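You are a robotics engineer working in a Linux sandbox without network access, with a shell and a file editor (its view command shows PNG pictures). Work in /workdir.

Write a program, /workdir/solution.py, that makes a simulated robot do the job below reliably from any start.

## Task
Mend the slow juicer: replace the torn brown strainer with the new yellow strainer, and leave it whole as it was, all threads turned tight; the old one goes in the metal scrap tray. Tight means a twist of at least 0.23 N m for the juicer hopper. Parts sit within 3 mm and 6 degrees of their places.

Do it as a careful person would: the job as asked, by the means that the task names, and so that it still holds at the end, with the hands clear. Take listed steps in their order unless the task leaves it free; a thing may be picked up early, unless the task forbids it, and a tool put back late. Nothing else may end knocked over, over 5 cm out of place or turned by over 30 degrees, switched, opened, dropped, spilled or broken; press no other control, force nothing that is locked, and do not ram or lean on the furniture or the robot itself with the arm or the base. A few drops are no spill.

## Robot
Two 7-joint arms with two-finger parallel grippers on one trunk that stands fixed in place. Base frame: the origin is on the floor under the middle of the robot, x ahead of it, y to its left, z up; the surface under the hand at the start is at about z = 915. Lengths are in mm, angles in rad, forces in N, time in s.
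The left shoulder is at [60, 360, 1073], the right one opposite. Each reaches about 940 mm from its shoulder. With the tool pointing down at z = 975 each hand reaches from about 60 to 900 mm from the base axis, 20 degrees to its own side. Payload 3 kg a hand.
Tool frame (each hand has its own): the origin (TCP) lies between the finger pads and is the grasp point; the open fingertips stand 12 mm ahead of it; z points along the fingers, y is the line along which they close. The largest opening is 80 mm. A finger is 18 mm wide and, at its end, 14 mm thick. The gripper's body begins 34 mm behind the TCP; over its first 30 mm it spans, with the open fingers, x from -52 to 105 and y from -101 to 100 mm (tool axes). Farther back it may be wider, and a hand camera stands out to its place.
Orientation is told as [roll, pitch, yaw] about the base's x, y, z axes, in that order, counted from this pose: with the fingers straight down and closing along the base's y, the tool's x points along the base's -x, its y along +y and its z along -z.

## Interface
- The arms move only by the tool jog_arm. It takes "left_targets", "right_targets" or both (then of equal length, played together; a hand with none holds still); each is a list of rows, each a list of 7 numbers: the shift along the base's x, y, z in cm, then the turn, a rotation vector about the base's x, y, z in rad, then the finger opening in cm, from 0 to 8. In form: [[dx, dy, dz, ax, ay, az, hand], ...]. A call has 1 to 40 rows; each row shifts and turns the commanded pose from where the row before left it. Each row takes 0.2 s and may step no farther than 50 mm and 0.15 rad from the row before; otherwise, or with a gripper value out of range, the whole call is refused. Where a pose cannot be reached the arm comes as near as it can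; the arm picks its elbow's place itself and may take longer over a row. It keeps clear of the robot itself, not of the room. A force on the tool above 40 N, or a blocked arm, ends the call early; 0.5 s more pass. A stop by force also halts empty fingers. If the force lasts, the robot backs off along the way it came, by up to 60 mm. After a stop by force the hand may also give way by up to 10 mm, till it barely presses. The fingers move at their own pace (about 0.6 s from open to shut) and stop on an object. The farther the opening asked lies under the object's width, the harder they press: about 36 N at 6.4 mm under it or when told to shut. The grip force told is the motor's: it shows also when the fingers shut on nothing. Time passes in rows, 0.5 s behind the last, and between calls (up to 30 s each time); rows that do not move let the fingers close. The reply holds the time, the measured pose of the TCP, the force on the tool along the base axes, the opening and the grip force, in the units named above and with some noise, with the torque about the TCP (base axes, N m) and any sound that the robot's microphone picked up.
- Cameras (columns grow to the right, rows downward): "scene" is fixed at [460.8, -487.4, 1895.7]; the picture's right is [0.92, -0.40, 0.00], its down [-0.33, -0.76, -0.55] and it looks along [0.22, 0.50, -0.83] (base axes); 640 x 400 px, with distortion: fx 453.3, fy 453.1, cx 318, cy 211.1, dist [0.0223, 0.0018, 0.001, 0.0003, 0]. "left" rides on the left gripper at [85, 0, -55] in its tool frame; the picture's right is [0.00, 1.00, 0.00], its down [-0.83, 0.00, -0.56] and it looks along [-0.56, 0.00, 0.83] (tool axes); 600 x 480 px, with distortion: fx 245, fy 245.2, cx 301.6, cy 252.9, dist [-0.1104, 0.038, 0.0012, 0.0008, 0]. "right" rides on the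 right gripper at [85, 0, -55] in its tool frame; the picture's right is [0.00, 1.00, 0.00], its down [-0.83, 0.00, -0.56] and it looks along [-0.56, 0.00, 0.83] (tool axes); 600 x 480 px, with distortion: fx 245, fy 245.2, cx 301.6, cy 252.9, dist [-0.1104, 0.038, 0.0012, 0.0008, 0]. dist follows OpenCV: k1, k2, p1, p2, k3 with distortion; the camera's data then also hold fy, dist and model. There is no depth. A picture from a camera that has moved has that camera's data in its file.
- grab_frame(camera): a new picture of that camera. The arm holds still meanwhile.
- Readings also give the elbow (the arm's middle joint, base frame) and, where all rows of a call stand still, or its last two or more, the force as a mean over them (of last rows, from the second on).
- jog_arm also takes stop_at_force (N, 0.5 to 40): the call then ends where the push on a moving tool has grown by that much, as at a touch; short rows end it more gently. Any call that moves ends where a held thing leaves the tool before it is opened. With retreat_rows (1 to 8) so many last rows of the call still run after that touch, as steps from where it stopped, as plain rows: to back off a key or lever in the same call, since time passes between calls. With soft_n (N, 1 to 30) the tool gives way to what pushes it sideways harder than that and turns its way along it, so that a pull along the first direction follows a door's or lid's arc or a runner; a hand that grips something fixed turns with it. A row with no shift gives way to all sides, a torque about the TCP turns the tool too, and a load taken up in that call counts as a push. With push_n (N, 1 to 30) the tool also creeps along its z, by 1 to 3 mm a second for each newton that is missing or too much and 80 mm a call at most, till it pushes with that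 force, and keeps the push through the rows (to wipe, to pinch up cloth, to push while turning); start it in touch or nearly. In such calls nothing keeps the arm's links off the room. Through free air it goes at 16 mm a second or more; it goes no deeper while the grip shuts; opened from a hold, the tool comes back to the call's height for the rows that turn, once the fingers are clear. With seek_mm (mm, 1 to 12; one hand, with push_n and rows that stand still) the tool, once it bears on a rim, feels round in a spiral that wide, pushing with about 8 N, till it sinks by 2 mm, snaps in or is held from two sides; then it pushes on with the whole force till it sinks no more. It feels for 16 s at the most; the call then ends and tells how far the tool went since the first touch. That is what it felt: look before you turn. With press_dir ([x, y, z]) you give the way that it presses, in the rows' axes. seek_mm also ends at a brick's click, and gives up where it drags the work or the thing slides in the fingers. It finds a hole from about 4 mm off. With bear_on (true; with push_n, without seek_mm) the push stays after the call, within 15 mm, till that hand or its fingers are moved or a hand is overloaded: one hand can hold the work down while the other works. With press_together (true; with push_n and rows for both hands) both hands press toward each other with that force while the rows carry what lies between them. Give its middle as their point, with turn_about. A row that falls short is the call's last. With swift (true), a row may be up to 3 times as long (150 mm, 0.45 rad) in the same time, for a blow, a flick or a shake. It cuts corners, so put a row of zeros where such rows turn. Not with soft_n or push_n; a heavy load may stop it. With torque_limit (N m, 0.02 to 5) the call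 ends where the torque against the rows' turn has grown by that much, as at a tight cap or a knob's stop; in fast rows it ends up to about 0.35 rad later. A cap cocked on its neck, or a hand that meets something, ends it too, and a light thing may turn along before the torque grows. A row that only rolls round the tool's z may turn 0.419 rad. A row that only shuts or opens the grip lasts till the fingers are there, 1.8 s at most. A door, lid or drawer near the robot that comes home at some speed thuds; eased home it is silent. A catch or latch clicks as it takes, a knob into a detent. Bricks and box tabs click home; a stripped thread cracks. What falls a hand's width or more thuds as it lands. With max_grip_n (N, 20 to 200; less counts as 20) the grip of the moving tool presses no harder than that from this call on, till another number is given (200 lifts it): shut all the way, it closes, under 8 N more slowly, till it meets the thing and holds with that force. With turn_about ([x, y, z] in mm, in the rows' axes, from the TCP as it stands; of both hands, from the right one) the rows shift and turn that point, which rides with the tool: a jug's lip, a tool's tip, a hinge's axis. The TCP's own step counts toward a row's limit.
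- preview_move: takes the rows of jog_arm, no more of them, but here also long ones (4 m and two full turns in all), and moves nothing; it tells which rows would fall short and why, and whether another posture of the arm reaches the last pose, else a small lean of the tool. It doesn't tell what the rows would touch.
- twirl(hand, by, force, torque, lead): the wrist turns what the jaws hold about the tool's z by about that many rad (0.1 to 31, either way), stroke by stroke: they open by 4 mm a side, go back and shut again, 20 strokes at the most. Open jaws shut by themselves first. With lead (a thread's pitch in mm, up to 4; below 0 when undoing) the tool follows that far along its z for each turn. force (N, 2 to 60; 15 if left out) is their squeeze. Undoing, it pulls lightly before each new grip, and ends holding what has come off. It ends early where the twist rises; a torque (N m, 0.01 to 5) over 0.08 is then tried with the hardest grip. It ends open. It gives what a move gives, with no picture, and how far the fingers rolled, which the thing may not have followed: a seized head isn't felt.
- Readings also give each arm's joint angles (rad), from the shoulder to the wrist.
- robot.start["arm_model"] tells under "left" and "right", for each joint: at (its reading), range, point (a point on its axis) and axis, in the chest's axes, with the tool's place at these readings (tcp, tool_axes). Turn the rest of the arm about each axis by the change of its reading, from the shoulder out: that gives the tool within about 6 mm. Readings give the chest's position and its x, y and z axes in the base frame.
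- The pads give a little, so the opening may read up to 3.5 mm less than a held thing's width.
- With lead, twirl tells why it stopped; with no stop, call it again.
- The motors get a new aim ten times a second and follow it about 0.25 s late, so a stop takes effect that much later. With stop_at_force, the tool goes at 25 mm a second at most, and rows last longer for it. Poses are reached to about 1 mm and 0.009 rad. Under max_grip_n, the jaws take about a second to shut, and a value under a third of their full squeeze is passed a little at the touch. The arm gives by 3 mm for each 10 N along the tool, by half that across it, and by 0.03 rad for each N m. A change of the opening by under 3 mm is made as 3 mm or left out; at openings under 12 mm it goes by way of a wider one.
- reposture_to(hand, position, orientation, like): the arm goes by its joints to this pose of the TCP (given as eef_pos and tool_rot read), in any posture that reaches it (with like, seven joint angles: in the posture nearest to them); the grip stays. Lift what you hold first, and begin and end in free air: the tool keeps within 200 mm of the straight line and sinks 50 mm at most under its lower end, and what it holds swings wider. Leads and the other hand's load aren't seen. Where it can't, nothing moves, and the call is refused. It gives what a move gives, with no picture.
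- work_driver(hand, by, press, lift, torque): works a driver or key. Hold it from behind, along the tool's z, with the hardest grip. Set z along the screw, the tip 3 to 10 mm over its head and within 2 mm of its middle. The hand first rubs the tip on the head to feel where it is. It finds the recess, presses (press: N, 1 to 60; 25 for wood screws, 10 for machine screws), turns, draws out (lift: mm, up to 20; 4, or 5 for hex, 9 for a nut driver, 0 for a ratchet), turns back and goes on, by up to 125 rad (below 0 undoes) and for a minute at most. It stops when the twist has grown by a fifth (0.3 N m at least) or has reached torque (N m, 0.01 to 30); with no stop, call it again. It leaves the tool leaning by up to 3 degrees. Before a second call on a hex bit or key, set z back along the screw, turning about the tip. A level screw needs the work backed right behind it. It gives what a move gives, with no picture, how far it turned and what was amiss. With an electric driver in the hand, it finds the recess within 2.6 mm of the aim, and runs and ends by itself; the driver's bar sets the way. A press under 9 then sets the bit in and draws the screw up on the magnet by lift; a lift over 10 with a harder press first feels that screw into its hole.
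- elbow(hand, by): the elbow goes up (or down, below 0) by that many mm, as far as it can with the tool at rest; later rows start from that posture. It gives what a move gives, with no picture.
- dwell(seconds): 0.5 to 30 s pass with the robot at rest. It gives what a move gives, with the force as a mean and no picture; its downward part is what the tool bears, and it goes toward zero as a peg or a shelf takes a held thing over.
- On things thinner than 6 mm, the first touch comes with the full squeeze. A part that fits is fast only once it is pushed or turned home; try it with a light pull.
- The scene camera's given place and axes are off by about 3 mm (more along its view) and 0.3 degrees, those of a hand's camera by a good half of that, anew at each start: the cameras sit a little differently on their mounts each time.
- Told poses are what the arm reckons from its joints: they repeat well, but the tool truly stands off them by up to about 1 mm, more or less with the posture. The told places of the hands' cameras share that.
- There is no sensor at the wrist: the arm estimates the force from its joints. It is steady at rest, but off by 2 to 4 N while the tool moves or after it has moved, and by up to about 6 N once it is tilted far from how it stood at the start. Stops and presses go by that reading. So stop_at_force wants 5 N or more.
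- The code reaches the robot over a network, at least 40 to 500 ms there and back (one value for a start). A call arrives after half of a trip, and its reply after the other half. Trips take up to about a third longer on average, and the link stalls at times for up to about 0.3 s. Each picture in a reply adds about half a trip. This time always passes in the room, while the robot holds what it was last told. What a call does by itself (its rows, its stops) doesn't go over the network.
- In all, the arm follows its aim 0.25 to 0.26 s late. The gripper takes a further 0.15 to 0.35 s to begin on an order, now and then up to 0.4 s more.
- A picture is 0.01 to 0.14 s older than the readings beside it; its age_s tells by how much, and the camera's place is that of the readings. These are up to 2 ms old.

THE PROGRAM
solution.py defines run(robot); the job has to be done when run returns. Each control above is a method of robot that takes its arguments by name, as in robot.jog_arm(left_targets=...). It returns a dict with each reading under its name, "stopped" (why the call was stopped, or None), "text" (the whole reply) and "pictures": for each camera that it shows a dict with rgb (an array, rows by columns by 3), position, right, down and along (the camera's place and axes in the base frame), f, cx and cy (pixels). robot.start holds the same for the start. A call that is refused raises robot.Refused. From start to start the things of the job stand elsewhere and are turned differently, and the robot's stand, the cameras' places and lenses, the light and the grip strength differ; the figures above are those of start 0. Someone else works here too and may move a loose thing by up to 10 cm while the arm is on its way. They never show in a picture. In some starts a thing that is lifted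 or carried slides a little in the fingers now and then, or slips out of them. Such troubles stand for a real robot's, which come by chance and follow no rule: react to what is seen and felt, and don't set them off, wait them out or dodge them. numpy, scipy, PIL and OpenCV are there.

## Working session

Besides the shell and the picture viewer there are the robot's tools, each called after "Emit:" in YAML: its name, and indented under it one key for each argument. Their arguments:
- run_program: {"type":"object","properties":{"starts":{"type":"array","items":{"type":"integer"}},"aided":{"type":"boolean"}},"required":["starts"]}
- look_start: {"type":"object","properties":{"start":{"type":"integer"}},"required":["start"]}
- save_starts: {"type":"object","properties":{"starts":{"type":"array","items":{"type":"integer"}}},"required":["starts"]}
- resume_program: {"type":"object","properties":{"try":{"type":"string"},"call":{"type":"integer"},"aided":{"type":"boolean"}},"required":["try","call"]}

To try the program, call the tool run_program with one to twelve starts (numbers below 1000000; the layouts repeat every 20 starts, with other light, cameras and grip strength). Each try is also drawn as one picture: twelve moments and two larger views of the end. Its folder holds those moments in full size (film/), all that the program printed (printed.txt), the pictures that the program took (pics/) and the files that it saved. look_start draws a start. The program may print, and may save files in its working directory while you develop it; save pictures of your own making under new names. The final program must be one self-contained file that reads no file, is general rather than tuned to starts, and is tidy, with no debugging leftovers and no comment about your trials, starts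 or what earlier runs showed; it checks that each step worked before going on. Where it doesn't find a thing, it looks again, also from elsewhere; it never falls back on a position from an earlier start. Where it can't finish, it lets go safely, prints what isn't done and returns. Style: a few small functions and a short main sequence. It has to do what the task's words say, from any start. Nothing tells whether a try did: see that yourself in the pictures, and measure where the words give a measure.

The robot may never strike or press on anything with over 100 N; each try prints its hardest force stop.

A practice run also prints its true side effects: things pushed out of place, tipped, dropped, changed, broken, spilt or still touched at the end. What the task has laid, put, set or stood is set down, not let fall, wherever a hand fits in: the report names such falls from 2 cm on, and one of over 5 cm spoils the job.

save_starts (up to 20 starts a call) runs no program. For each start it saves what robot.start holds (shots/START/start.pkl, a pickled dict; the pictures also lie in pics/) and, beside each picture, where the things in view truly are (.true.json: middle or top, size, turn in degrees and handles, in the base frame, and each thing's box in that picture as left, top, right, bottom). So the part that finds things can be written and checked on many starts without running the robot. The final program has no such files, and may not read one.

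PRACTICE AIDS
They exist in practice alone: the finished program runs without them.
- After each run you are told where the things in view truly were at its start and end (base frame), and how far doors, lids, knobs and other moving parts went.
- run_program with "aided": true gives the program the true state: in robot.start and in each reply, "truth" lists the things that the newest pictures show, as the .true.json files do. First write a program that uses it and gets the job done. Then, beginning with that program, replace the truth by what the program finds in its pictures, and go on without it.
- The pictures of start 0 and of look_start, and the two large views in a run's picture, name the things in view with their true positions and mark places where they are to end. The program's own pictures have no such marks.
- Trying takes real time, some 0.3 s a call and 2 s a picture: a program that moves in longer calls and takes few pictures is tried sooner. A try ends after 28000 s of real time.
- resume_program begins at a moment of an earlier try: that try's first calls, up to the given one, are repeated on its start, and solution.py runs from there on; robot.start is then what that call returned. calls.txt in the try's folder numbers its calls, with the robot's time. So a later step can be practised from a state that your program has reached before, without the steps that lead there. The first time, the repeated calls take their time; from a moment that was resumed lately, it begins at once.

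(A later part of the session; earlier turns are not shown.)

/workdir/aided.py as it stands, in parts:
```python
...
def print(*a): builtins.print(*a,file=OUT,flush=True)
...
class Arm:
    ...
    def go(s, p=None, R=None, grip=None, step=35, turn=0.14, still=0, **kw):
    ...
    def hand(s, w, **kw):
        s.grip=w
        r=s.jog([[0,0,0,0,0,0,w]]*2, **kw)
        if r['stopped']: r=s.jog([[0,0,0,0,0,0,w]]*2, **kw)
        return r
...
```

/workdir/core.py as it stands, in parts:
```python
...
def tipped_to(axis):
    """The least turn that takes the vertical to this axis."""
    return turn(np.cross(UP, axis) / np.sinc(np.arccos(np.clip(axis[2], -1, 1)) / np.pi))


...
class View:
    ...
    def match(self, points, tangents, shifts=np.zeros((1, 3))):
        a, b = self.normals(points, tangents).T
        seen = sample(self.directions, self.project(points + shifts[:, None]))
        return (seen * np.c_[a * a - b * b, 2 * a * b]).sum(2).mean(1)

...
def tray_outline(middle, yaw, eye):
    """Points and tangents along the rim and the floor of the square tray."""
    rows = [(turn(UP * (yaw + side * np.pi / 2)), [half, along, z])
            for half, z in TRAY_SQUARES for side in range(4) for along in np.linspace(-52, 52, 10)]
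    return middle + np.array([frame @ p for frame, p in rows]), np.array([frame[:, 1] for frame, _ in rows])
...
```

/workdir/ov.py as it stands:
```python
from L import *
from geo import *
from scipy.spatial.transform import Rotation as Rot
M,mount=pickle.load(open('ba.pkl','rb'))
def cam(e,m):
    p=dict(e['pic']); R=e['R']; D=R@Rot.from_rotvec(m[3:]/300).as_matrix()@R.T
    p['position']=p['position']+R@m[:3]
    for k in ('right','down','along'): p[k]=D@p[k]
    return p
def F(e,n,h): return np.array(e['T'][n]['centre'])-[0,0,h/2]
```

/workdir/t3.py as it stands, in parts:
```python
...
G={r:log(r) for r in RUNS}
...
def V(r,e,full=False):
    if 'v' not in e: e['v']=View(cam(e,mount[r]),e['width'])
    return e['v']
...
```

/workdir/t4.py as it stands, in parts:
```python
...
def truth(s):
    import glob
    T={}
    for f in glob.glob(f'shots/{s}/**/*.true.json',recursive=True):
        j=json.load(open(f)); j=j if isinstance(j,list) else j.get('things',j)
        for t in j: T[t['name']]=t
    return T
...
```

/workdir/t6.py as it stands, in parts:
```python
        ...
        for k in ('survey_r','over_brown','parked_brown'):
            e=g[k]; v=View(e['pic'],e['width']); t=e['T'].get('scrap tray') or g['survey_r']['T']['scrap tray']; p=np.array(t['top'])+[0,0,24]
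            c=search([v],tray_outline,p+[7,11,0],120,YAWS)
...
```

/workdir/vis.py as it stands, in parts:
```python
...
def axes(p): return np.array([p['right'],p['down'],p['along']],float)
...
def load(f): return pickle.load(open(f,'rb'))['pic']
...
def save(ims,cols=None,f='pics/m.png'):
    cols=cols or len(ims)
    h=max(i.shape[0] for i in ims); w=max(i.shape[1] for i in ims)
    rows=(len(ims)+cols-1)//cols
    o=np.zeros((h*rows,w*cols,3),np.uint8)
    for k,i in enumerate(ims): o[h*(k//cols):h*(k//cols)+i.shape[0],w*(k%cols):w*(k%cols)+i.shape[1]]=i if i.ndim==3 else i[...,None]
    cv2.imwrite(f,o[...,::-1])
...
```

View /workdir/pics/m.png

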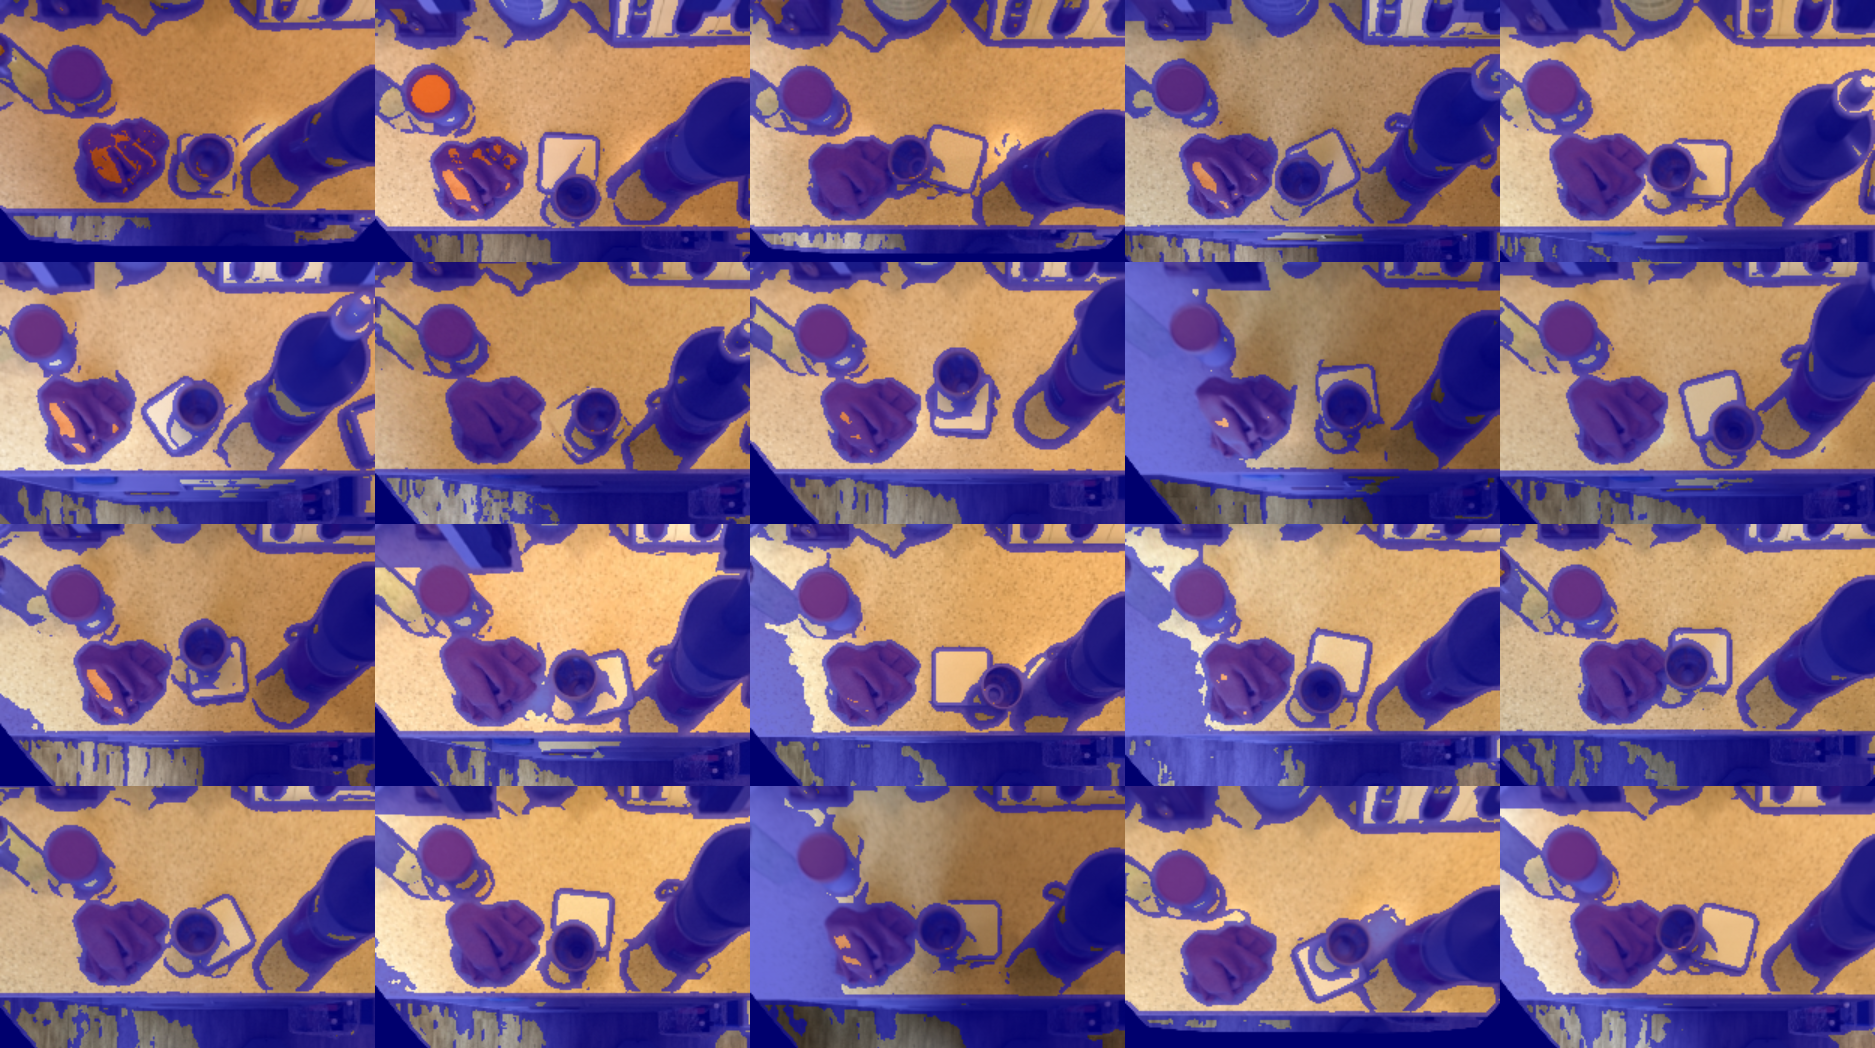

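```bash
cd /workdir && grep -h -B2 -A3 'passed its limit' runs/012*/out.txt runs/01[01]*/printed.txt | cut -c1-190 | head -50; echo ======; for s in 20 34; do grep -A14 'HELD over_brown' runs/012_start$s/out.txt | cut -c1-150; done; python3 -c "
import pickle
st=pickle.load(open('shots/0/start.pkl','rb'))
for a in ('left','right'): print(a,[j['range'] for j in st['arm_model'][a]['joints']] if 'joints' in st['arm_model'][a] else st['arm_model'][a])
print(list(st))"
```

```text
r t=121.1 p=[585.7, -226.4, 991.5] r=[0.004, -0.098, 0.243] F=[1.0, 0.2, 2.5] Tz=0.16 w=62.9 g=0.0 stop=stopped in row 8 (right hand): the force on the tool changed by as much as was asked; 
      h [ 4.4 -0.6 36.2] 0 -151.0
r t=122.2 p=[585.8, -226.6, 992.2] r=[0.005, -0.098, 0.243] F=[2.6, 0.7, 1.7] Tz=0.03 w=42.9 g=0.0 stop=stopped in row 1 (right hand): the force on the tool passed its limit at 40 N (the rea
      h [ 4.3  0.6 37. ] 0 -151.0
r t=123.4 p=[585.4, -226.6, 1062.0] r=[0.005, -0.098, 0.243] F=[1.2, 2.8, 1.1] Tz=0.03 w=46.0 g=0.1 stop=None
      h [1.070e+01 1.000e-01 1.065e+02] 0 -151.0
--
r t=139.5 p=[552.2, -236.0, 992.2] r=[0.007, -0.098, 0.248] F=[0.1, 0.4, -1.7] Tz=0.14 w=63.2 g=0.1 stop=stopped in row 8 (right hand): the force on the tool changed by as much as was asked;
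      h [ 2.9 -0.5 37.1] 0 -98.0
r t=140.6 p=[552.2, -236.0, 992.5] r=[0.007, -0.099, 0.248] F=[0.0, 1.2, -1.7] Tz=-0.06 w=43.5 g=0.3 stop=stopped in row 1 (right hand): the force on the tool passed its limit at 40 N (the r
      h [ 2.7  0.5 37.4] 0 -99.0
r t=141.9 p=[551.7, -235.8, 1062.6] r=[0.007, -0.099, 0.248] F=[0.9, 0.1, -1.6] Tz=-0.1 w=43.5 g=0.1 stop=None
      h [  9.2  -0.3 107.2] 0 -99.0
--
l t=206.6 p=[789.8, 248.6, 1002.8] r=[-0.002, -0.003, -0.152] F=[1.0, 0.7, 0.4] Tz=-0.07 w=44.9 g=0.0 stop=None
l t=208.6 p=[789.9, 249.0, 976.8] r=[-0.002, -0.003, -0.152] F=[1.1, 1.6, 0.3] Tz=-0.01 w=44.9 g=0.1 stop=None
l t=209.9 p=[790.2, 249.0, 977.1] r=[-0.002, -0.002, -0.152] F=[0.4, 1.8, 2.4] Tz=0.07 w=22.3 g=0.1 stop=stopped in row 1 (left hand): the force on the tool passed its limit at 40 N (the rea
   HELD regrasp_auger juicer auger [ 0.1 -1.  26.1] 0 -53.0
l t=212.0 p=[789.9, 248.9, 997.5] r=[-0.002, -0.003, -0.152] F=[0.2, 0.4, -0.7] Tz=-0.17 w=16.9 g=36.0 stop=None
      h [-0.1 -0.8 34.5] 0 -53.0
======
   HELD over_brown torn brown strainer [ 3.4 -0.8 37.5] 0 -97.0
r t=121.5 p=[569.9, -218.1, 1007.1] r=[0.003, -0.099, 0.269] F=[1.1, 1.3, -0.5] Tz=-0.08 w=63.7 g=0.0 stop=None
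      h [ 3.5 -0.  36.9] 0 -97.0
r t=123.6 p=[570.5, -217.8, 992.7] r=[0.005, -0.099, 0.269] F=[1.5, 0.0, 1.0] Tz=0.17 w=63.7 g=0.0 stop=stopped in row 8 (right hand): the force on th
      h [ 4.3 -0.2 37.5] 0 -97.0
r t=125.4 p=[570.0, -218.2, 992.5] r=[0.0, -0.103, 0.269] F=[1.5, 1.2, 0.0] Tz=0.14 w=44.2 g=0.0 stop=None
      h [-8.4 -4.2 38.6] 0 -85.0
r t=126.7 p=[569.7, -218.0, 1063.0] r=[0.0, -0.105, 0.269] F=[-0.3, -0.1, -2.7] Tz=-0.03 w=44.2 g=0.0 stop=None
      h [ -1.2  -4.5 108.7] 0 -85.0
   HELD parked_brown torn brown strainer [ -1.2  -4.5 108.7] 0 -85.0
r t=127.9 p=[569.8, -218.3, 1112.4] r=[0.0, -0.105, 0.269] F=[0.8, 0.5, -0.9] Tz=-0.07 w=44.2 g=0.1 stop=None
r t=129.7 p=[520.3, -329.3, 1279.4] r=[0.002, 0.005, 0.004] F=[2.5, 0.2, -1.1] Tz=0.05 w=44.2 g=0.1 stop=None
l t=131.3 p=[661.9, 268.8, 1200.4] r=[0.005, 0.0, -0.462] F=[0.4, 1.0, -0.6] Tz=-0.03 w=45.1 g=0.0 stop=None
l t=133.3 p=[604.4, 88.3, 1169.3] r=[0.005, -0.001, -0.459] F=[2.7, 0.8, -1.2] Tz=-0.06 w=45.1 g=0.2 stop=None
l t=135.3 p=[662.5, 269.6, 1200.0] r=[0.002, -0.004, -0.461] F=[2.7, -0.3, -0.1] Tz=-0.02 w=45.1 g=0.1 stop=None
   HELD over_brown torn brown strainer [ 4.4  0.7 35.7] 2 -108.0
r t=148.8 p=[565.6, -233.8, 1006.8] r=[0.005, -0.099, 0.246] F=[-0.4, -0.6, 0.6] Tz=0.08 w=62.5 g=0.1 stop=None
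      h [ 3.9  0.7 35.6] 2 -108.0
r t=151.4 p=[565.8, -233.9, 992.6] r=[0.003, -0.099, 0.246] F=[-0.3, -1.6, 0.0] Tz=-0.02 w=62.5 g=0.1 stop=stopped in row 8 (right hand): the force on
      h [ 4.2  1.  36.4] 2 -108.0
r t=153.3 p=[566.2, -234.0, 993.5] r=[0.0, -0.099, 0.246] F=[0.5, -1.4, 1.7] Tz=0.09 w=44.8 g=0.1 stop=None
      h [-3.7  6.3 39.1] 1 -118.0
r t=154.8 p=[565.2, -234.0, 1062.2] r=[0.002, -0.101, 0.246] F=[-0.1, -1.0, 0.1] Tz=-0.02 w=44.8 g=0.0 stop=None
      h [  2.6   4.9 107.5] 0 -120.0
   HELD parked_brown torn brown strainer [  2.6   4.9 107.5] 0 -120.0
r t=156.6 p=[565.6, -233.6, 1112.6] r=[0.003, -0.101, 0.246] F=[0.2, -0.7, -0.8] Tz=-0.12 w=44.8 g=0.1 stop=None
r t=158.7 p=[519.5, -330.4, 1279.6] r=[0.003, 0.002, -0.003] F=[0.0, -0.5, -1.0] Tz=-0.05 w=44.8 g=0.0 stop=None
l t=160.6 p=[655.9, 277.9, 1200.4] r=[-0.002, 0.007, -0.455] F=[-0.3, 1.1, 0.3] Tz=-0.06 w=45.1 g=0.1 stop=None
l t=162.9 p=[601.1, 97.5, 1169.8] r=[-0.002, 0.005, -0.452] F=[-0.8, 0.4, 0.3] Tz=-0.3 w=45.1 g=0.1 stop=None
l t=165.5 p=[656.3, 278.8, 1199.7] r=[-0.003, 0.004, -0.452] F=[-1.6, 0.6, -0.8] Tz=-0.11 w=45.1 g=0.2 stop=None
left {'at': [-0.04084, -0.09599, -0.02042, 1.44269, 0.0, 1.79717, -0.0651], 'range': [[-2.86234, 2.86234], [-1.72788, 1.72788], [-2.86234, 2.86234], [0.10472, 3.03687], [-2.86234, 2.86234], [-0.57596, 3.12414], [-3.64774, 2.07694]], 'point': [[60.0, 360.0, 0.0], [60.0, 360.0, 0.0], [29.7, 358.8, 314.5], [111.7, 363.8, 322.5], [467.1, 385.9, 488.2], [467.1, 385.9, 488.2], [554.7, 391.0, 381.0]], 'axis': [[0.0, 0.0, -1.0], [-0.0408, 0.9992, 0.0], [0.0958, 0.0039, -0.9954], [-0.0611, 0.9981, -0.002], [-0.9732, -0.06, -0.2222], [-0.0611, 0.9981, -0.002], [0.0022, 0.0021, 1.0]], 'slides': [False, False, False, False, False, False, False], 'tcp': [554.5, 390.8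, 281.0], 'tool_axes': [[-1.0, 0.0039, 0.0022], [0.0039, 1.0, -0.0021], [-0.0022, -0.0021, -1.0]]}
right {'at': [0.21991, -0.23405, 0.18012, 1.49034, 0.04381, 1.88146, 0.40841], 'range': [[-2.86234, 2.86234], [-1.72788, 1.72788], [-2.86234, 2.86234], [0.10472, 3.03687], [-2.86234, 2.86234], [-0.57596, 3.12414], [-3.64774, 2.07694]], 'point': [[60.0, -360.0, 0.0], [60.0, -360.0, 0.0], [-11.5, -376.0, 307.4], [62.3, -344.3, 326.2], [373.3, -205.8, 522.0], [373.3, -205.8, 522.0], [454.1, -170.8, 415.0]], 'axis': [[0.0, 0.0, 1.0], [-0.2182, 0.9759, 0.0], [-0.2263, -0.0506, 0.9728], [-0.3847, 0.9221, -0.0415], [0.8738, 0.3783, 0.3055], [-0.3974, 0.9177, 0.0001], [-0.0003, 0.0, -1.0]], 'slides': [False, False, False, False, False, False, False], 'tcp': [454.0, -170.8, 315.0], 'tool_axes': [[-1.0, -0.0002, 0.0003], [-0.0002, 1.0, 0.0], [-0.0003, 0.0, -1.0]]}
['stopped', 'text', 'time', 'left_eef_pos', 'left_tool_rot', 'left_wrist_force', 'left_ft_torque', 'left_width', 'left_grasp_force', 'left_joint angles', 'left_elbow', 'right_eef_pos', 'right_tool_rot', 'right_wrist_force', 'right_ft_torque', 'right_width', 'right_grasp_force', 'right_joint angles', 'right_elbow', 'chest position', 'chest axes', 'pictures', 'arm_model']
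```

```bash
cd /workdir && cat > t8.py <<'E'
from t3 import *
rs=np.arange(3,90,1.); zs=np.arange(915,1130,2.); S=np.zeros((len(zs),len(rs))); S2=S.copy()
a=np.linspace(0,2*np.pi,48,endpoint=False)
for r in RUNS:
    g=G[r]; c=np.array(g['cal1']['T']['juicer hopper']['centre'])*[1,1,0]
    for k,M_ in (('empty',S),('find_yellow',S2)):
        v=V(r,g[k])
        for j,rad in enumerate(rs):
            P=c+np.c_[rad*np.cos(a),rad*np.sin(a),0*a+1050]; T=np.c_[-np.sin(a),np.cos(a),0*a]
            M_[:,j]+=v.match(P,T,np.c_[0*zs,0*zs,zs-1050])/len(RUNS)
from scipy.ndimage import maximum_filter
pk=np.argwhere((S==maximum_filter(S,5))&(S>0.3))
print(sorted([(round(S[i,j],2),rs[j],zs[i]) for i,j in pk])[::-1][:14])
ims=[cv2.resize(np.clip(M_[::-1]*k*255,0,255).astype(np.uint8),None,fx=4,fy=4) for M_,k in ((S,1.2),(S2,4))]
save(ims+[G[RUNS[3]]['empty']['pic']['rgb'],G[RUNS[8]]['empty']['pic']['rgb']])
E
python3 t8.py | sed 's/np.float64//g'
```

```text
[((0.77), (69.0), (1035.0)), ((0.71), (17.0), (1051.0)), ((0.69), (62.0), (1047.0)), ((0.64), (55.0), (1057.0)), ((0.62), (76.0), (1025.0)), ((0.62), (48.0), (1065.0)), ((0.57), (69.0), (1119.0)), ((0.53), (3.0), (1079.0)), ((0.51), (66.0), (1123.0)), ((0.48), (35.0), (1081.0)), ((0.41), (5.0), (1057.0))]
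```

View /workdir/pics/m.png

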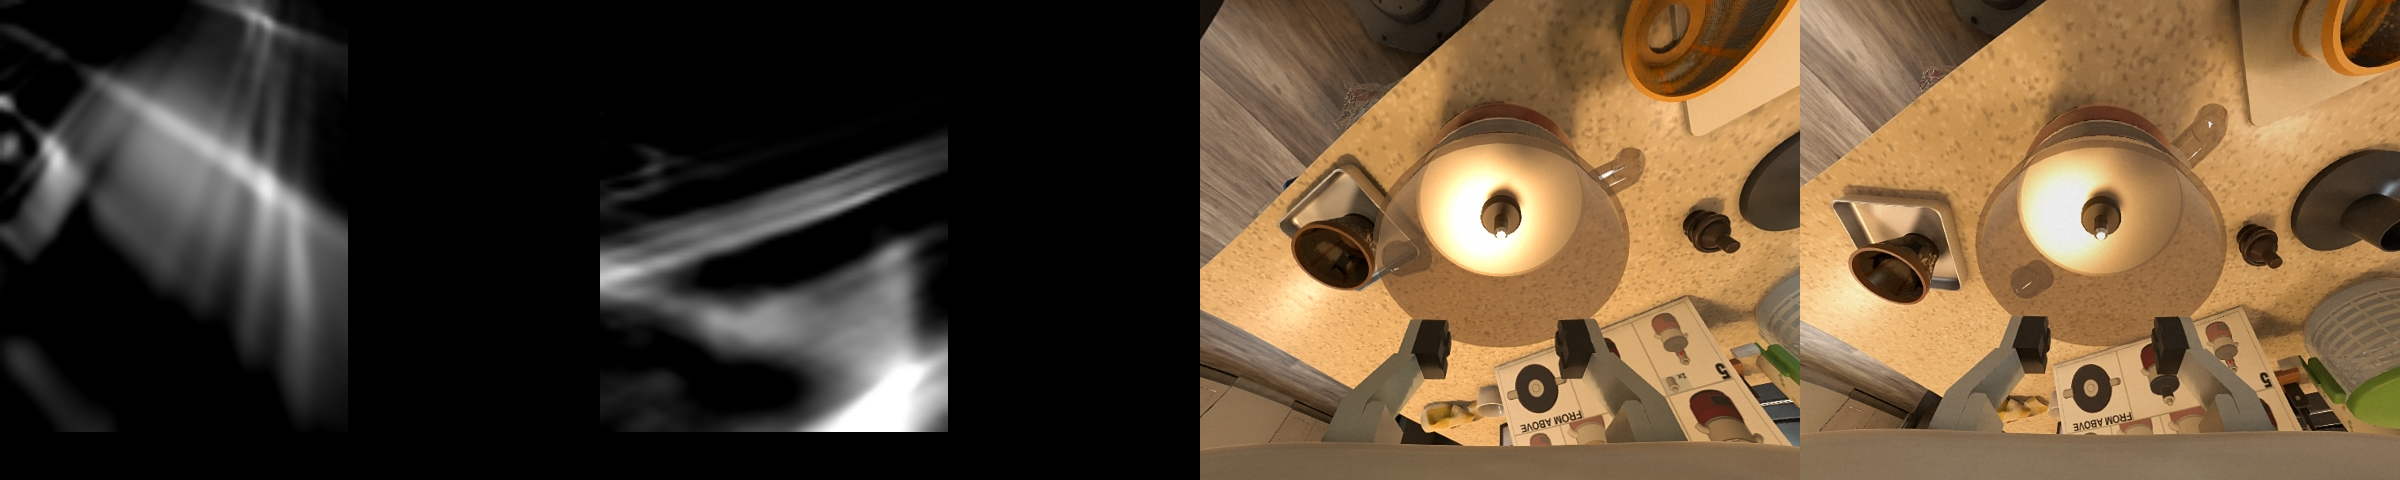

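```bash
cd /workdir && cat > main.py <<'E'
"""Mend the slow juicer: take it apart, swap the torn strainer for the new one, rebuild it.

Lengths are in mm, in the base frame. A thing's pose is the middle of its top and its axis.
Things are found by fitting their outlines to the edges in the hand cameras' pictures.
"""
from collections import namedtuple
from functools import partial

import cv2
import numpy as np
from scipy.spatial.transform import Rotation

UP = np.array([0.0, 0.0, 1.0])
LEVEL = np.array([1.0, 1.0, 0.0])
FINGERS_DOWN = np.diag([-1.0, 1.0, -1.0])
COUNTER = 915.0
TRAY_FLOOR, TRAY_RIM = COUNTER + 4, COUNTER + 28
TIGHT = 0.35  # N m, with a margin over the 0.23 that the hopper needs

# profile: (radius, height from the top), foot first; rings: further circles on it;
# shade: a circle on it and the range of its brightness beside the counter's;
# least: the edge match that counts as seen; slack: its freedom in height and tilt;
# round_from: the height from which it is truly round.
Shape = namedtuple("Shape", "profile rings shade least slack round_from", defaults=(-np.inf,))
PLUG = Shape(((20.5, -80), (22.7, -78), (22.7, -25.5), (28.4, -25.4), (28, -20.5), (13, -20), (13, -2), (11.8, -0.4)),
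             (), (8, 0, 0.6, 9), 0.36, (2, 0.003))
FUNNEL = Shape(((73.5, -85), (73.5, -71.5), (27, -53), (27, 0)), ((24.5, 0),), (50, -62, 0, 0.65), 0.45, (4, 0.1))
SCREW = Shape(((20, -72), (25.5, -34), (9, -19), (8.7, -0.8)), (), (5, 0, 0, 0.65), 0.3, (0.3, 0.003), -20)
BASKET = Shape(((30, -72), (30, -64), (47, -10.1), (50, -10), (50, 0)), ((46, 0),), (30, 0, 0, 0.7), 0.5, (5, 0.15))
EMPTY_BOWL = Shape(((69, -84), (16.5, -70), (15.5, -64)), ((69, 0),), (40, -76, 0.5, 9), 0.4, (0.3, 0.003))
WHOLE_LID = FUNNEL._replace(profile=FUNNEL.profile + ((28.4, 0.1), (28, 4.5), (13, 5), (13, 23), (11.8, 24.6)),
                            rings=(), least=0.42, slack=(4, 0.003))

# seat: the height of its top in the juicer; entry: how far above that it first meets the juicer;
# grip: the TCP's height from its top; loose, firm: finger openings (cm); width: the reading when held.
# The strainers are held from inside, by spreading the fingers against the rim.
Part = namedtuple("Part", "name shape seat entry grip loose firm width", defaults=(0,) * 5)
BOWL = Part("bowl", EMPTY_BOWL, COUNTER + 205)
OLD = Part("torn strainer", BASKET, COUNTER + 203, 10, 1, 4.5, 7, 63.3)
NEW = OLD._replace(name="new strainer")
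AUGER = Part("auger", SCREW, COUNTER + 213, 24, -6, 4.5, 0, 17.2)
HOPPER = Part("hopper", FUNNEL, COUNTER + 280, 10, -17, 8, 0, 54)
PUSHER = Part("pusher", PLUG, COUNTER + 305, 55, -4.5, 5, 0, 24.3)


class Setback(Exception):
    """A step went wrong; it may be tried again."""


# ---------------------------------------------------------------- geometry

def unit(vector):
    return vector / np.linalg.norm(vector, axis=-1, keepdims=True)


def apart(a, b):
    return np.linalg.norm(np.subtract(a, b)[..., :2], axis=-1)


def at_height(point, z):
    return point * LEVEL + z * UP


def heading(vector):
    return np.arctan2(vector[..., 1], vector[..., 0])


def turn(vector):
    return Rotation.from_rotvec(vector).as_matrix()


def tipped_to(axis):
    """The least turn that takes the vertical to this axis."""
    return turn(np.cross(UP, axis) / np.sinc(np.arccos(np.clip(axis[2], -1, 1)) / np.pi))


def grid(half, step):
    line = np.arange(-half + step / 2, half, step)
    return np.stack(np.meshgrid(line, line, [0.0], indexing="ij"), -1).reshape(-1, 3)


def height(part):
    return -part.shape.profile[0][1]


def radius(part):
    return max(r for r, _ in part.shape.profile + part.shape.rings)


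# ---------------------------------------------------------------- seeing

def sample(image, uv):
    uv = uv.astype(np.float32)
    return cv2.remap(image, uv[..., 0], uv[..., 1], cv2.INTER_LINEAR)


class View:
    """A hand camera's picture with its colours, its edge directions and its lens."""

    def __init__(self, picture, opening, correction):
        self.picture, self.opening = picture, opening
        self.eye = np.array(picture["position"], float) + correction
        self.axes = np.array([picture[k] for k in ("right", "down", "along")], float)
        lab = cv2.cvtColor(picture["rgb"].astype(np.float32) / 255, cv2.COLOR_RGB2Lab) * np.float32([1, 1.5, 1.5])
        self.lab = cv2.GaussianBlur(lab, (0, 0), 0.7)
        clear = self.shows(np.dstack(np.indices(lab.shape[:2])[::-1]))
        self.brightness = np.percentile(lab[clear, 0], 75)
        gy, gx = np.gradient(cv2.GaussianBlur(lab, (0, 0), 1.2), axis=(0, 1))
        xx, yy, xy = (gx * gx).sum(2), (gy * gy).sum(2), (gx * gy).sum(2)
        doubled = np.dstack([xx - yy, 2 * xy]) * (clear / (xx + yy + 1))[..., None]
        self.directions = cv2.GaussianBlur(doubled.astype(np.float32), (0, 0), 1.2)

    def project(self, points):
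        lens = self.picture
        rays = (points - self.eye) @ self.axes.T
        x, y = (np.clip(rays[..., k] / np.maximum(rays[..., 2], 1), -3, 3) for k in (0, 1))
        k1, k2, p1, p2, k3 = lens["dist"]
        r2 = x * x + y * y
        gain = 1 + r2 * (k1 + r2 * (k2 + r2 * k3))
        u = x * gain + 2 * p1 * x * y + p2 * (r2 + 2 * x * x)
        v = y * gain + 2 * p2 * x * y + p1 * (r2 + 2 * y * y)
        return np.stack([lens["f"] * u + lens["cx"], lens["fy"] * v + lens["cy"]], -1)

    def shows(self, uv):
        """Which of these pixels lie in the picture and are not covered by the hand."""
        u, v = uv[..., 0], uv[..., 1]
        below = v - self.picture["cy"]
        between_fingers = (abs(u - self.picture["cx"]) < 1.1 * self.opening) & (below < 165)
        return (u > 4) & (u < self.lab.shape[1] - 4) & (v > 4) & ((below < 61) | between_fingers)

    def normals(self, points, tangents):
        return unit(self.project(points + 0.1 * tangents) - self.project(points) + 1e-9)[:, ::-1] * [1, -1]

    def match(self, points, tangents, shifts):
        """How well the picture's edges run along this outline (-1 to 1), for each shift of it."""
        a, b = self.normals(points, tangents).T
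        seen = sample(self.directions, self.project(points + shifts[:, None]))
        return (seen * np.c_[a * a - b * b, 2 * a * b]).sum(2).mean(1)

    def nearest_edges(self, uv, normals, span):
        """How far along each normal the next edge lies (px), and whether there is one."""
        steps = np.arange(-span - 1, span + 1.1, 0.5)
        lines = uv[:, None] + steps[:, None] * normals[:, None]
        aside = 1.5 * normals[:, None, ::-1] * [1, -1]
        colour = sum(sample(self.lab, lines + k * aside) for k in (-1, 0, 1)) / 3
        slope = np.linalg.norm(colour[:, 2:] - colour[:, :-2], axis=2)
        before, here, after, steps = slope[:, :-2], slope[:, 1:-1], slope[:, 2:], steps[2:-2]
        peaks = here * ((here >= before) & (here >= after))
        best = np.arange(len(uv)), np.argmax(peaks * np.exp(-(steps / span) ** 2), 1)
        fraction = 0.25 * (before - after)[best] / np.minimum((before - 2 * here + after)[best], -1e-6)
        return steps[best[1]] + fraction, peaks[best] > 1.2

    def shade_fits(self, shape, top):
        r, z, low, high = shape.shade
        a = np.linspace(0, 2 * np.pi, 16, endpoint=False)
        circle = top + np.c_[r * np.cos(a), r * np.sin(a), np.full(len(a), z)]
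        return low < np.median(sample(self.lab, self.project(circle[None]))[..., 0]) / self.brightness < high


def outline(shape, top, axis, eye):
    """Points and tangents along those edges of a round thing that the eye can see."""
    frame = tipped_to(axis)
    eye = (eye - top) @ frame
    rows = [(r, a, z, 1, 0, 0) for r, z in shape.profile + shape.rings
            for a in np.linspace(0, 2 * np.pi, int(12 + 1.2 * r), endpoint=False)]
    for (r0, z0), (r1, z1) in zip(shape.profile, shape.profile[1:]):
        flare = (r1 - r0) / (z1 - z0)
        grazing = (r0 - flare * (z0 - eye[2])) / (np.hypot(eye[0], eye[1]) + 1e-6)
        if abs(grazing) < 1:
            rows += [(r0 + flare * (z - z0), heading(eye) + side * np.arccos(grazing), z, 0, flare, 1)
                     for z in np.arange(z0 + 2, z1, 3) for side in (-1, 1)]
    r, a, z, around, out, up = np.array(rows).T
    points = np.c_[r * np.cos(a), r * np.sin(a), z]
    tangents = np.c_[out * np.cos(a) - around * np.sin(a), out * np.sin(a) + around * np.cos(a), up]
    radii, heights = np.array(shape.profile).T
    levels = np.r_[np.arange(heights[0], heights[-1], 2.0), heights]
    share = (levels - z[:, None]) / (eye[2] - z[:, None] + 1e-6)
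    passing = points[:, None, :2] + share[..., None] * (eye[:2] - points[:, None, :2])
    inside = np.linalg.norm(passing, axis=2) < np.interp(levels, heights, radii) - 0.3
    seen = ~((share > 1e-3) & inside).any(1)
    return top + points[seen] @ frame.T, tangents[seen] @ frame.T


def tray_outline(middle, yaw, _eye):
    """Points and tangents along the rim and the floor of the square tray."""
    side = np.array([(half, along, z) for half, z in ((74, 0), (66, TRAY_FLOOR - TRAY_RIM))
                     for along in np.linspace(-52, 52, 10)])
    frames = [turn(UP * (yaw + k * np.pi / 2)) for k in range(4)]
    return middle + np.vstack([side @ f.T for f in frames]), np.repeat([f[:, 1] for f in frames], len(side), 0)


def search(view, edges, centre, half, variants, step=3):
    """(match, place, variant) for the best place in each tile of a level square, best first."""
    tile = min(half, 30)
    shifts, peaks = grid(tile, step), []
    for middle in centre + grid(half, 2 * tile):
        for variant in variants:
            matches = view.match(*edges(middle, variant, view.eye), shifts)
            peaks.append((matches.max(), middle + shifts[matches.argmax()], variant))
    return sorted(peaks, key=lambda peak: -peak[0])


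def fit(view, shape, top, axis, slack, spans):
    """Pull a pose onto the edges near it. slack: its freedom sideways, in height and in tilt."""
    scale = np.repeat(slack, (2, 1, 2))
    across = tipped_to(axis)[:, :2]
    change, now_top, now_axis = np.zeros(5), top, axis
    for span in spans:
        points, tangents = outline(shape, now_top, now_axis, view.eye)
        uv, normals = view.project(points), view.normals(points, tangents)
        miss, good = view.nearest_edges(uv, normals, span)
        good &= view.shows(uv) & ((points - now_top) @ now_axis > shape.round_from)
        motions = list(np.eye(3)) + [np.cross(about, points - now_top) for about in across.T]
        slopes = np.array([((view.project(points + 1e-3 * s * m) - uv) * normals).sum(1) * 1e3
                           for m, s in zip(motions, scale)]).T
        step = np.zeros(5)
        for _ in range(5):
            weights = 0.1 * good / (1 + ((miss - slopes @ step) * 3 / span) ** 2) ** 2
            step = np.linalg.solve(slopes.T * weights @ slopes + np.eye(5), slopes.T @ (weights * miss) - change)
        change += step
        now_top, now_axis = top + (change * scale)[:3], turn(across @ (change * scale)[3:]) @ axis
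    points, tangents = outline(shape, now_top, now_axis, view.eye)
    in_sight = max(view.shows(view.project(points)).mean(), 0.6)
    return view.match(points, tangents, np.zeros((1, 3)))[0] / in_sight, now_top, now_axis


def best_fit(view, shape, guesses, slack):
    """The best (top, axis) that any of the guesses leads to, or None if none is good enough."""
    fits = [fit(view, shape, top, axis, slack, spans)
            for top, axis in guesses for spans in ((3, 2, 2), (8, 6, 4, 3, 2, 2))]
    score, *pose = max(fits, key=lambda f: f[0], default=(0,))
    return tuple(pose) if score > shape.least else None


def locate(view, shape, centre, half, taken=()):
    """The pose of a thing whose top lies in a level square, but in none of the taken (middle, radius)."""
    edges = partial(outline, shape)
    tilts = [UP]
    if shape.slack[1] > 0.05:
        tilts += [turn([0.26 * np.cos(a), 0.26 * np.sin(a), 0]) @ UP for a in np.arange(8) * np.pi / 4]
    peaks = [(top, axis) for _, top, axis in search(view, edges, centre, half, tilts)
             if view.shade_fits(shape, top) and all(apart(top, middle) > r for middle, r in taken)]
    guesses = [search(view, edges, top, 3, [axis], step=1)[0][1:] for top, axis in peaks[:8]]
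    return best_fit(view, shape, guesses, (6, *shape.slack))


def locate_tray(view, centre, half, least):
    score, middle, _ = search(view, tray_outline, at_height(centre, TRAY_RIM), half, np.radians(range(0, 90, 6)))[0]
    return middle if score > least else None


def free_counter(view, centre, half=480, step=4):
    """Places on the counter, and how much bare counter lies all round each."""
    places = at_height(centre, COUNTER) + grid(half, step)
    uv = view.project(places).reshape(2 * half // step, -1, 2)
    colour = cv2.GaussianBlur(cv2.medianBlur(sample(view.lab, uv), 5), (0, 0), 1)
    slope = np.linalg.norm(np.dstack(np.gradient(colour, axis=(0, 1))), axis=2)
    bare = np.pad(view.shows(uv) & (slope < 2), 1).astype(np.uint8)
    _, labels, sizes, _ = cv2.connectedComponentsWithStats(bare, connectivity=4)
    counter = labels == 1 + np.argmax(sizes[1:, cv2.CC_STAT_AREA])
    return places, step * cv2.distanceTransform(counter.astype(np.uint8), cv2.DIST_L2, 5)[1:-1, 1:-1].ravel()


# ---------------------------------------------------------------- one arm

class Arm:
    def __init__(self, robot, side):
        self.robot, self.side = robot, side
        sign = 1 if side == "left" else -1
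        self.shoulder = np.array([60, 360 * sign, 1073.0])
        self.lookouts = [np.array([x, y * sign, COUNTER + 415]) for x, y in ((480, 300), (560, 160), (540, 480))]
        self.opening, self.camera_error = 8.0, np.zeros(3)
        self.load = self.load_top = self.load_axis = None  # what is held, and its pose in the tool's frame
        self.read(robot.start)

    def read(self, reply):
        self.position = np.array(reply[f"{self.side}_eef_pos"], float)
        self.rotation = Rotation.from_euler("xyz", reply[f"{self.side}_tool_rot"]).as_matrix() @ FINGERS_DOWN
        self.width, self.twist = reply[f"{self.side}_width"], reply[f"{self.side}_ft_torque"][2]

    def jog(self, rows, **options):
        """Play the rows; returns whether they were stopped."""
        for first in range(0, len(rows), 40):
            targets = np.array(rows[first:first + 40], float).tolist()
            reply = self.robot.jog_arm(**{f"{self.side}_targets": targets}, **options)
            self.read(reply)
            if self.load and abs(self.width - self.load.width) > 3.5:
                name, self.load = self.load.name, None
                raise Setback(f"the {name} slipped out of the fingers")
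            if reply["stopped"]:
                return True
        return False

    def move(self, goal, rotation=None, step=20, floor=None, touch=None):
        """Go straight to a pose, but not under the floor. With touch (N), returns whether it touched."""
        spin = np.zeros(3) if rotation is None else Rotation.from_matrix(rotation @ self.rotation.T).as_rotvec()
        count = 1 + int(max(np.linalg.norm(goal - self.position) / step, np.linalg.norm(spin) / 0.12))
        path = np.linspace(self.position, goal, count + 1)
        if floor:
            path[1:, 2] = np.maximum(path[1:, 2], floor(path[1:]))
        rows = [[*shift / 10, *spin / count, self.opening] for shift in np.diff(path, axis=0)]
        if touch:
            return self.jog(rows, stop_at_force=touch)
        if self.jog(rows) or np.linalg.norm(path[-1] - self.position) > 8:
            raise Setback(f"the {self.side} hand did not get where it was sent")
        return False

    def settle(self, goal, rotation, tip=np.zeros(3)):
        """Go to a pose and trim it until the tip (a point in the tool's frame) is truly over its place."""
        self.move(goal, rotation)
        for _ in range(4):
            miss = goal + rotation @ tip - self.position - self.rotation @ tip
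            if np.hypot(miss[0], miss[1]) < 0.6:
                return
            self.move(self.position + miss)

    def fingers(self, *openings):
        self.opening = openings[-1]
        rows = [[0] * 6 + [opening] for opening in openings + openings[-1:]]
        if self.jog(rows):
            self.jog(rows[-2:])

    def release(self):
        """Let go of the load where it stands; returns the pose of it."""
        part, self.load = self.load, None
        pose = self.position + self.rotation @ self.load_top, UP
        if part.firm > part.loose:  # spread fingers push down as they close, so ease them off
            self.move(self.position + 1.5 * UP)
            self.fingers(*np.linspace(part.firm, part.loose, 6)[1:])
        else:
            self.fingers(part.loose)
        return pose

    def steady_twist(self):
        twists = []
        for _ in range(4):
            self.read(self.robot.dwell(seconds=0.5))
            twists.append(self.twist)
        return np.mean(twists)

    def look(self):
        self.jog([[0] * 6 + [self.opening]])
        picture = self.robot.grab_frame(camera=self.side)["pictures"][self.side]
        return View(picture, self.width, self.rotation @ self.camera_error)

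    def measure_load(self, view):
        """Update the pose of the load in the fingers, where it may have slid."""
        top, axis = self.position + self.rotation @ self.load_top, self.rotation @ self.load_axis
        if self.load.shape.round_from == -np.inf:
            top, axis = best_fit(view, self.load.shape, [(top - slide * axis, axis) for slide in (0, 3, 6)],
                                 (2, 3, 0.04)) or (top, axis)
        self.load_top, self.load_axis = (top - self.position) @ self.rotation, axis @ self.rotation

    def outward(self, point):
        return unit((point - self.shoulder) * LEVEL)

    def facing(self, point, spin=0.0, reaching=()):
        """Fingers down at a point, spun about their axis, and leaning outward as far as the reach demands."""
        for lean in np.arange(0, 0.6, 0.05):
            wrist = np.array([[-np.sin(lean), -np.cos(lean)], [np.cos(lean), -np.sin(lean)]]) @ [207, 88]
            if all(np.hypot(apart(p, self.shoulder) + wrist[0], p[2] - self.shoulder[2] + wrist[1]) < 710
                   for p in (point, *reaching)):
                angles = [heading(self.outward(point)), -lean, spin]
                return Rotation.from_euler("ZYZ", angles).as_matrix() @ FINGERS_DOWN
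        raise Setback(f"a place is out of the {self.side} arm's reach")

    def holding_at(self, top, spin=0.0):
        """The tool's pose that holds the load upright with its top at this point."""
        level = tipped_to(self.rotation @ self.load_axis).T @ self.rotation
        rotation = turn(UP * (heading(self.outward(top)) + spin - heading(-level[:, 0]))) @ level
        return top - rotation @ self.load_top, rotation


# ---------------------------------------------------------------- the job

class Job:
    def __init__(self, robot):
        self.left, self.right = Arm(robot, "left"), Arm(robot, "right")
        self.poses = {}  # where each part that is not in a hand was last known to be
        self.counter = {}  # the bare places within each arm's sight
        self.juicer = self.tray = None

    def in_juicer(self, top):
        return apart(top, self.juicer) < 60 and top[2] > BOWL.seat - 40

    def seat(self, part):
        return at_height(self.juicer, part.seat)

    def floor(self, points, part=None):
        """The lowest height at which the TCP may pass these points, with or without a part in the hand."""
        stack = max(top[2] for other, (top, _) in self.poses.items() if other is not part)
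        hanging = height(part) + part.grip if part else 12
        return hanging + np.interp(apart(points, self.juicer), [165, 265], [stack + 18, COUNTER + 125])

    def travel(self, arm, goal, rotation):
        """Up, across and down again, clear of the juicer and of what stands on the counter."""
        floor = partial(self.floor, part=arm.load)
        if apart(goal, arm.position) > 30:
            if arm.position[2] < floor(arm.position) - 2:
                arm.move(at_height(arm.position, floor(arm.position)))
            arm.move(goal, rotation, floor=floor)
        if np.linalg.norm(goal - arm.position) > 3 or not np.allclose(rotation, arm.rotation, atol=0.02):
            arm.move(goal, rotation)

    def withdraw(self, arm):
        if self.poses:
            self.travel(arm, arm.lookouts[0], FINGERS_DOWN)

    def scan(self, arm, finder, name):
        """Look from one high place after another until the finder has a result."""
        for lookout in arm.lookouts:
            arm.move(lookout, FINGERS_DOWN)
            view, centre = arm.look(), lookout + [120, 0, 0]
            if arm not in self.counter:
                self.counter[arm] = free_counter(view, centre)
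            found = finder(view, centre)
            if found is not None:
                return found
        raise Setback(f"the {name} was not found")

    def survey(self):
        self.tray = self.scan(self.right, partial(locate_tray, half=330, least=0.72), "scrap tray")
        self.right.move(self.right.lookouts[0], FINGERS_DOWN)
        spare = self.scan(self.left, lambda view, centre: locate(
            view, BASKET._replace(least=0.65), at_height(centre, COUNTER + 78), 330), NEW.name)
        self.juicer, _ = self.scan(self.left, lambda view, centre: locate(
            view, WHOLE_LID, at_height(centre, HOPPER.seat), 330), "juicer")
        self.poses = {part: (self.seat(part), UP) for part in (BOWL, OLD, AUGER, HOPPER, PUSHER)}
        self.poses[NEW] = spare[0], UP
        self.calibrate(self.left, WHOLE_LID, self.seat(HOPPER), 62)

    def calibrate(self, arm, shape, top, above):
        """See the juicer from three sides; that tells its axis from the error in the camera's place."""
        equations, sightings = [], []
        for spin in (1.4, 0, -1.4):
            place = top + above * UP - 25 * arm.outward(top)
            self.travel(arm, place, arm.facing(place, spin))
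            view = arm.look()
            found = locate(view, shape, top, 30) or locate(view, shape, top, 120)
            if not found:
                raise Setback("the juicer was not seen from close by")
            top = at_height(found[0], top[2])
            equations.append(np.c_[np.eye(3)[:, :2], -arm.rotation])
            sightings.append(found[0] - top[2] * UP)
        solution = np.linalg.lstsq(np.vstack(equations), np.concatenate(sightings), rcond=None)[0]
        if np.abs(np.vstack(equations) @ solution - np.concatenate(sightings)).max() > 3:
            raise Setback("the views of the juicer disagree")
        arm.camera_error = arm.camera_error + solution[2:]
        self.shift_juicer(np.r_[solution[:2], 0])

    def shift_juicer(self, place):
        for part, (top, axis) in self.poses.items():
            if self.in_juicer(top):
                self.poses[part] = top + (place - self.juicer) * LEVEL, axis
        self.juicer = place

    def look_over(self, arm, top):
        """Views of the surroundings of a place: from right above it, then from beside that."""
        for aside in ([0, 0], [-90, 0], [0, 130], [0, -130]):
            place = top + turn(UP * heading(arm.outward(top))) @ [*aside, 90 if self.in_juicer(top) else 150]
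            place[2] = max(place[2], self.floor(place) + 25)
            self.travel(arm, place, arm.facing(place))
            yield arm.look()

    def others(self, part):
        """The patches of counter on which the other parts stand."""
        return [(top, radius(other) + radius(part) - 10) for other, (top, _) in self.poses.items()
                if other is not part and (other is BOWL or not self.in_juicer(top))]

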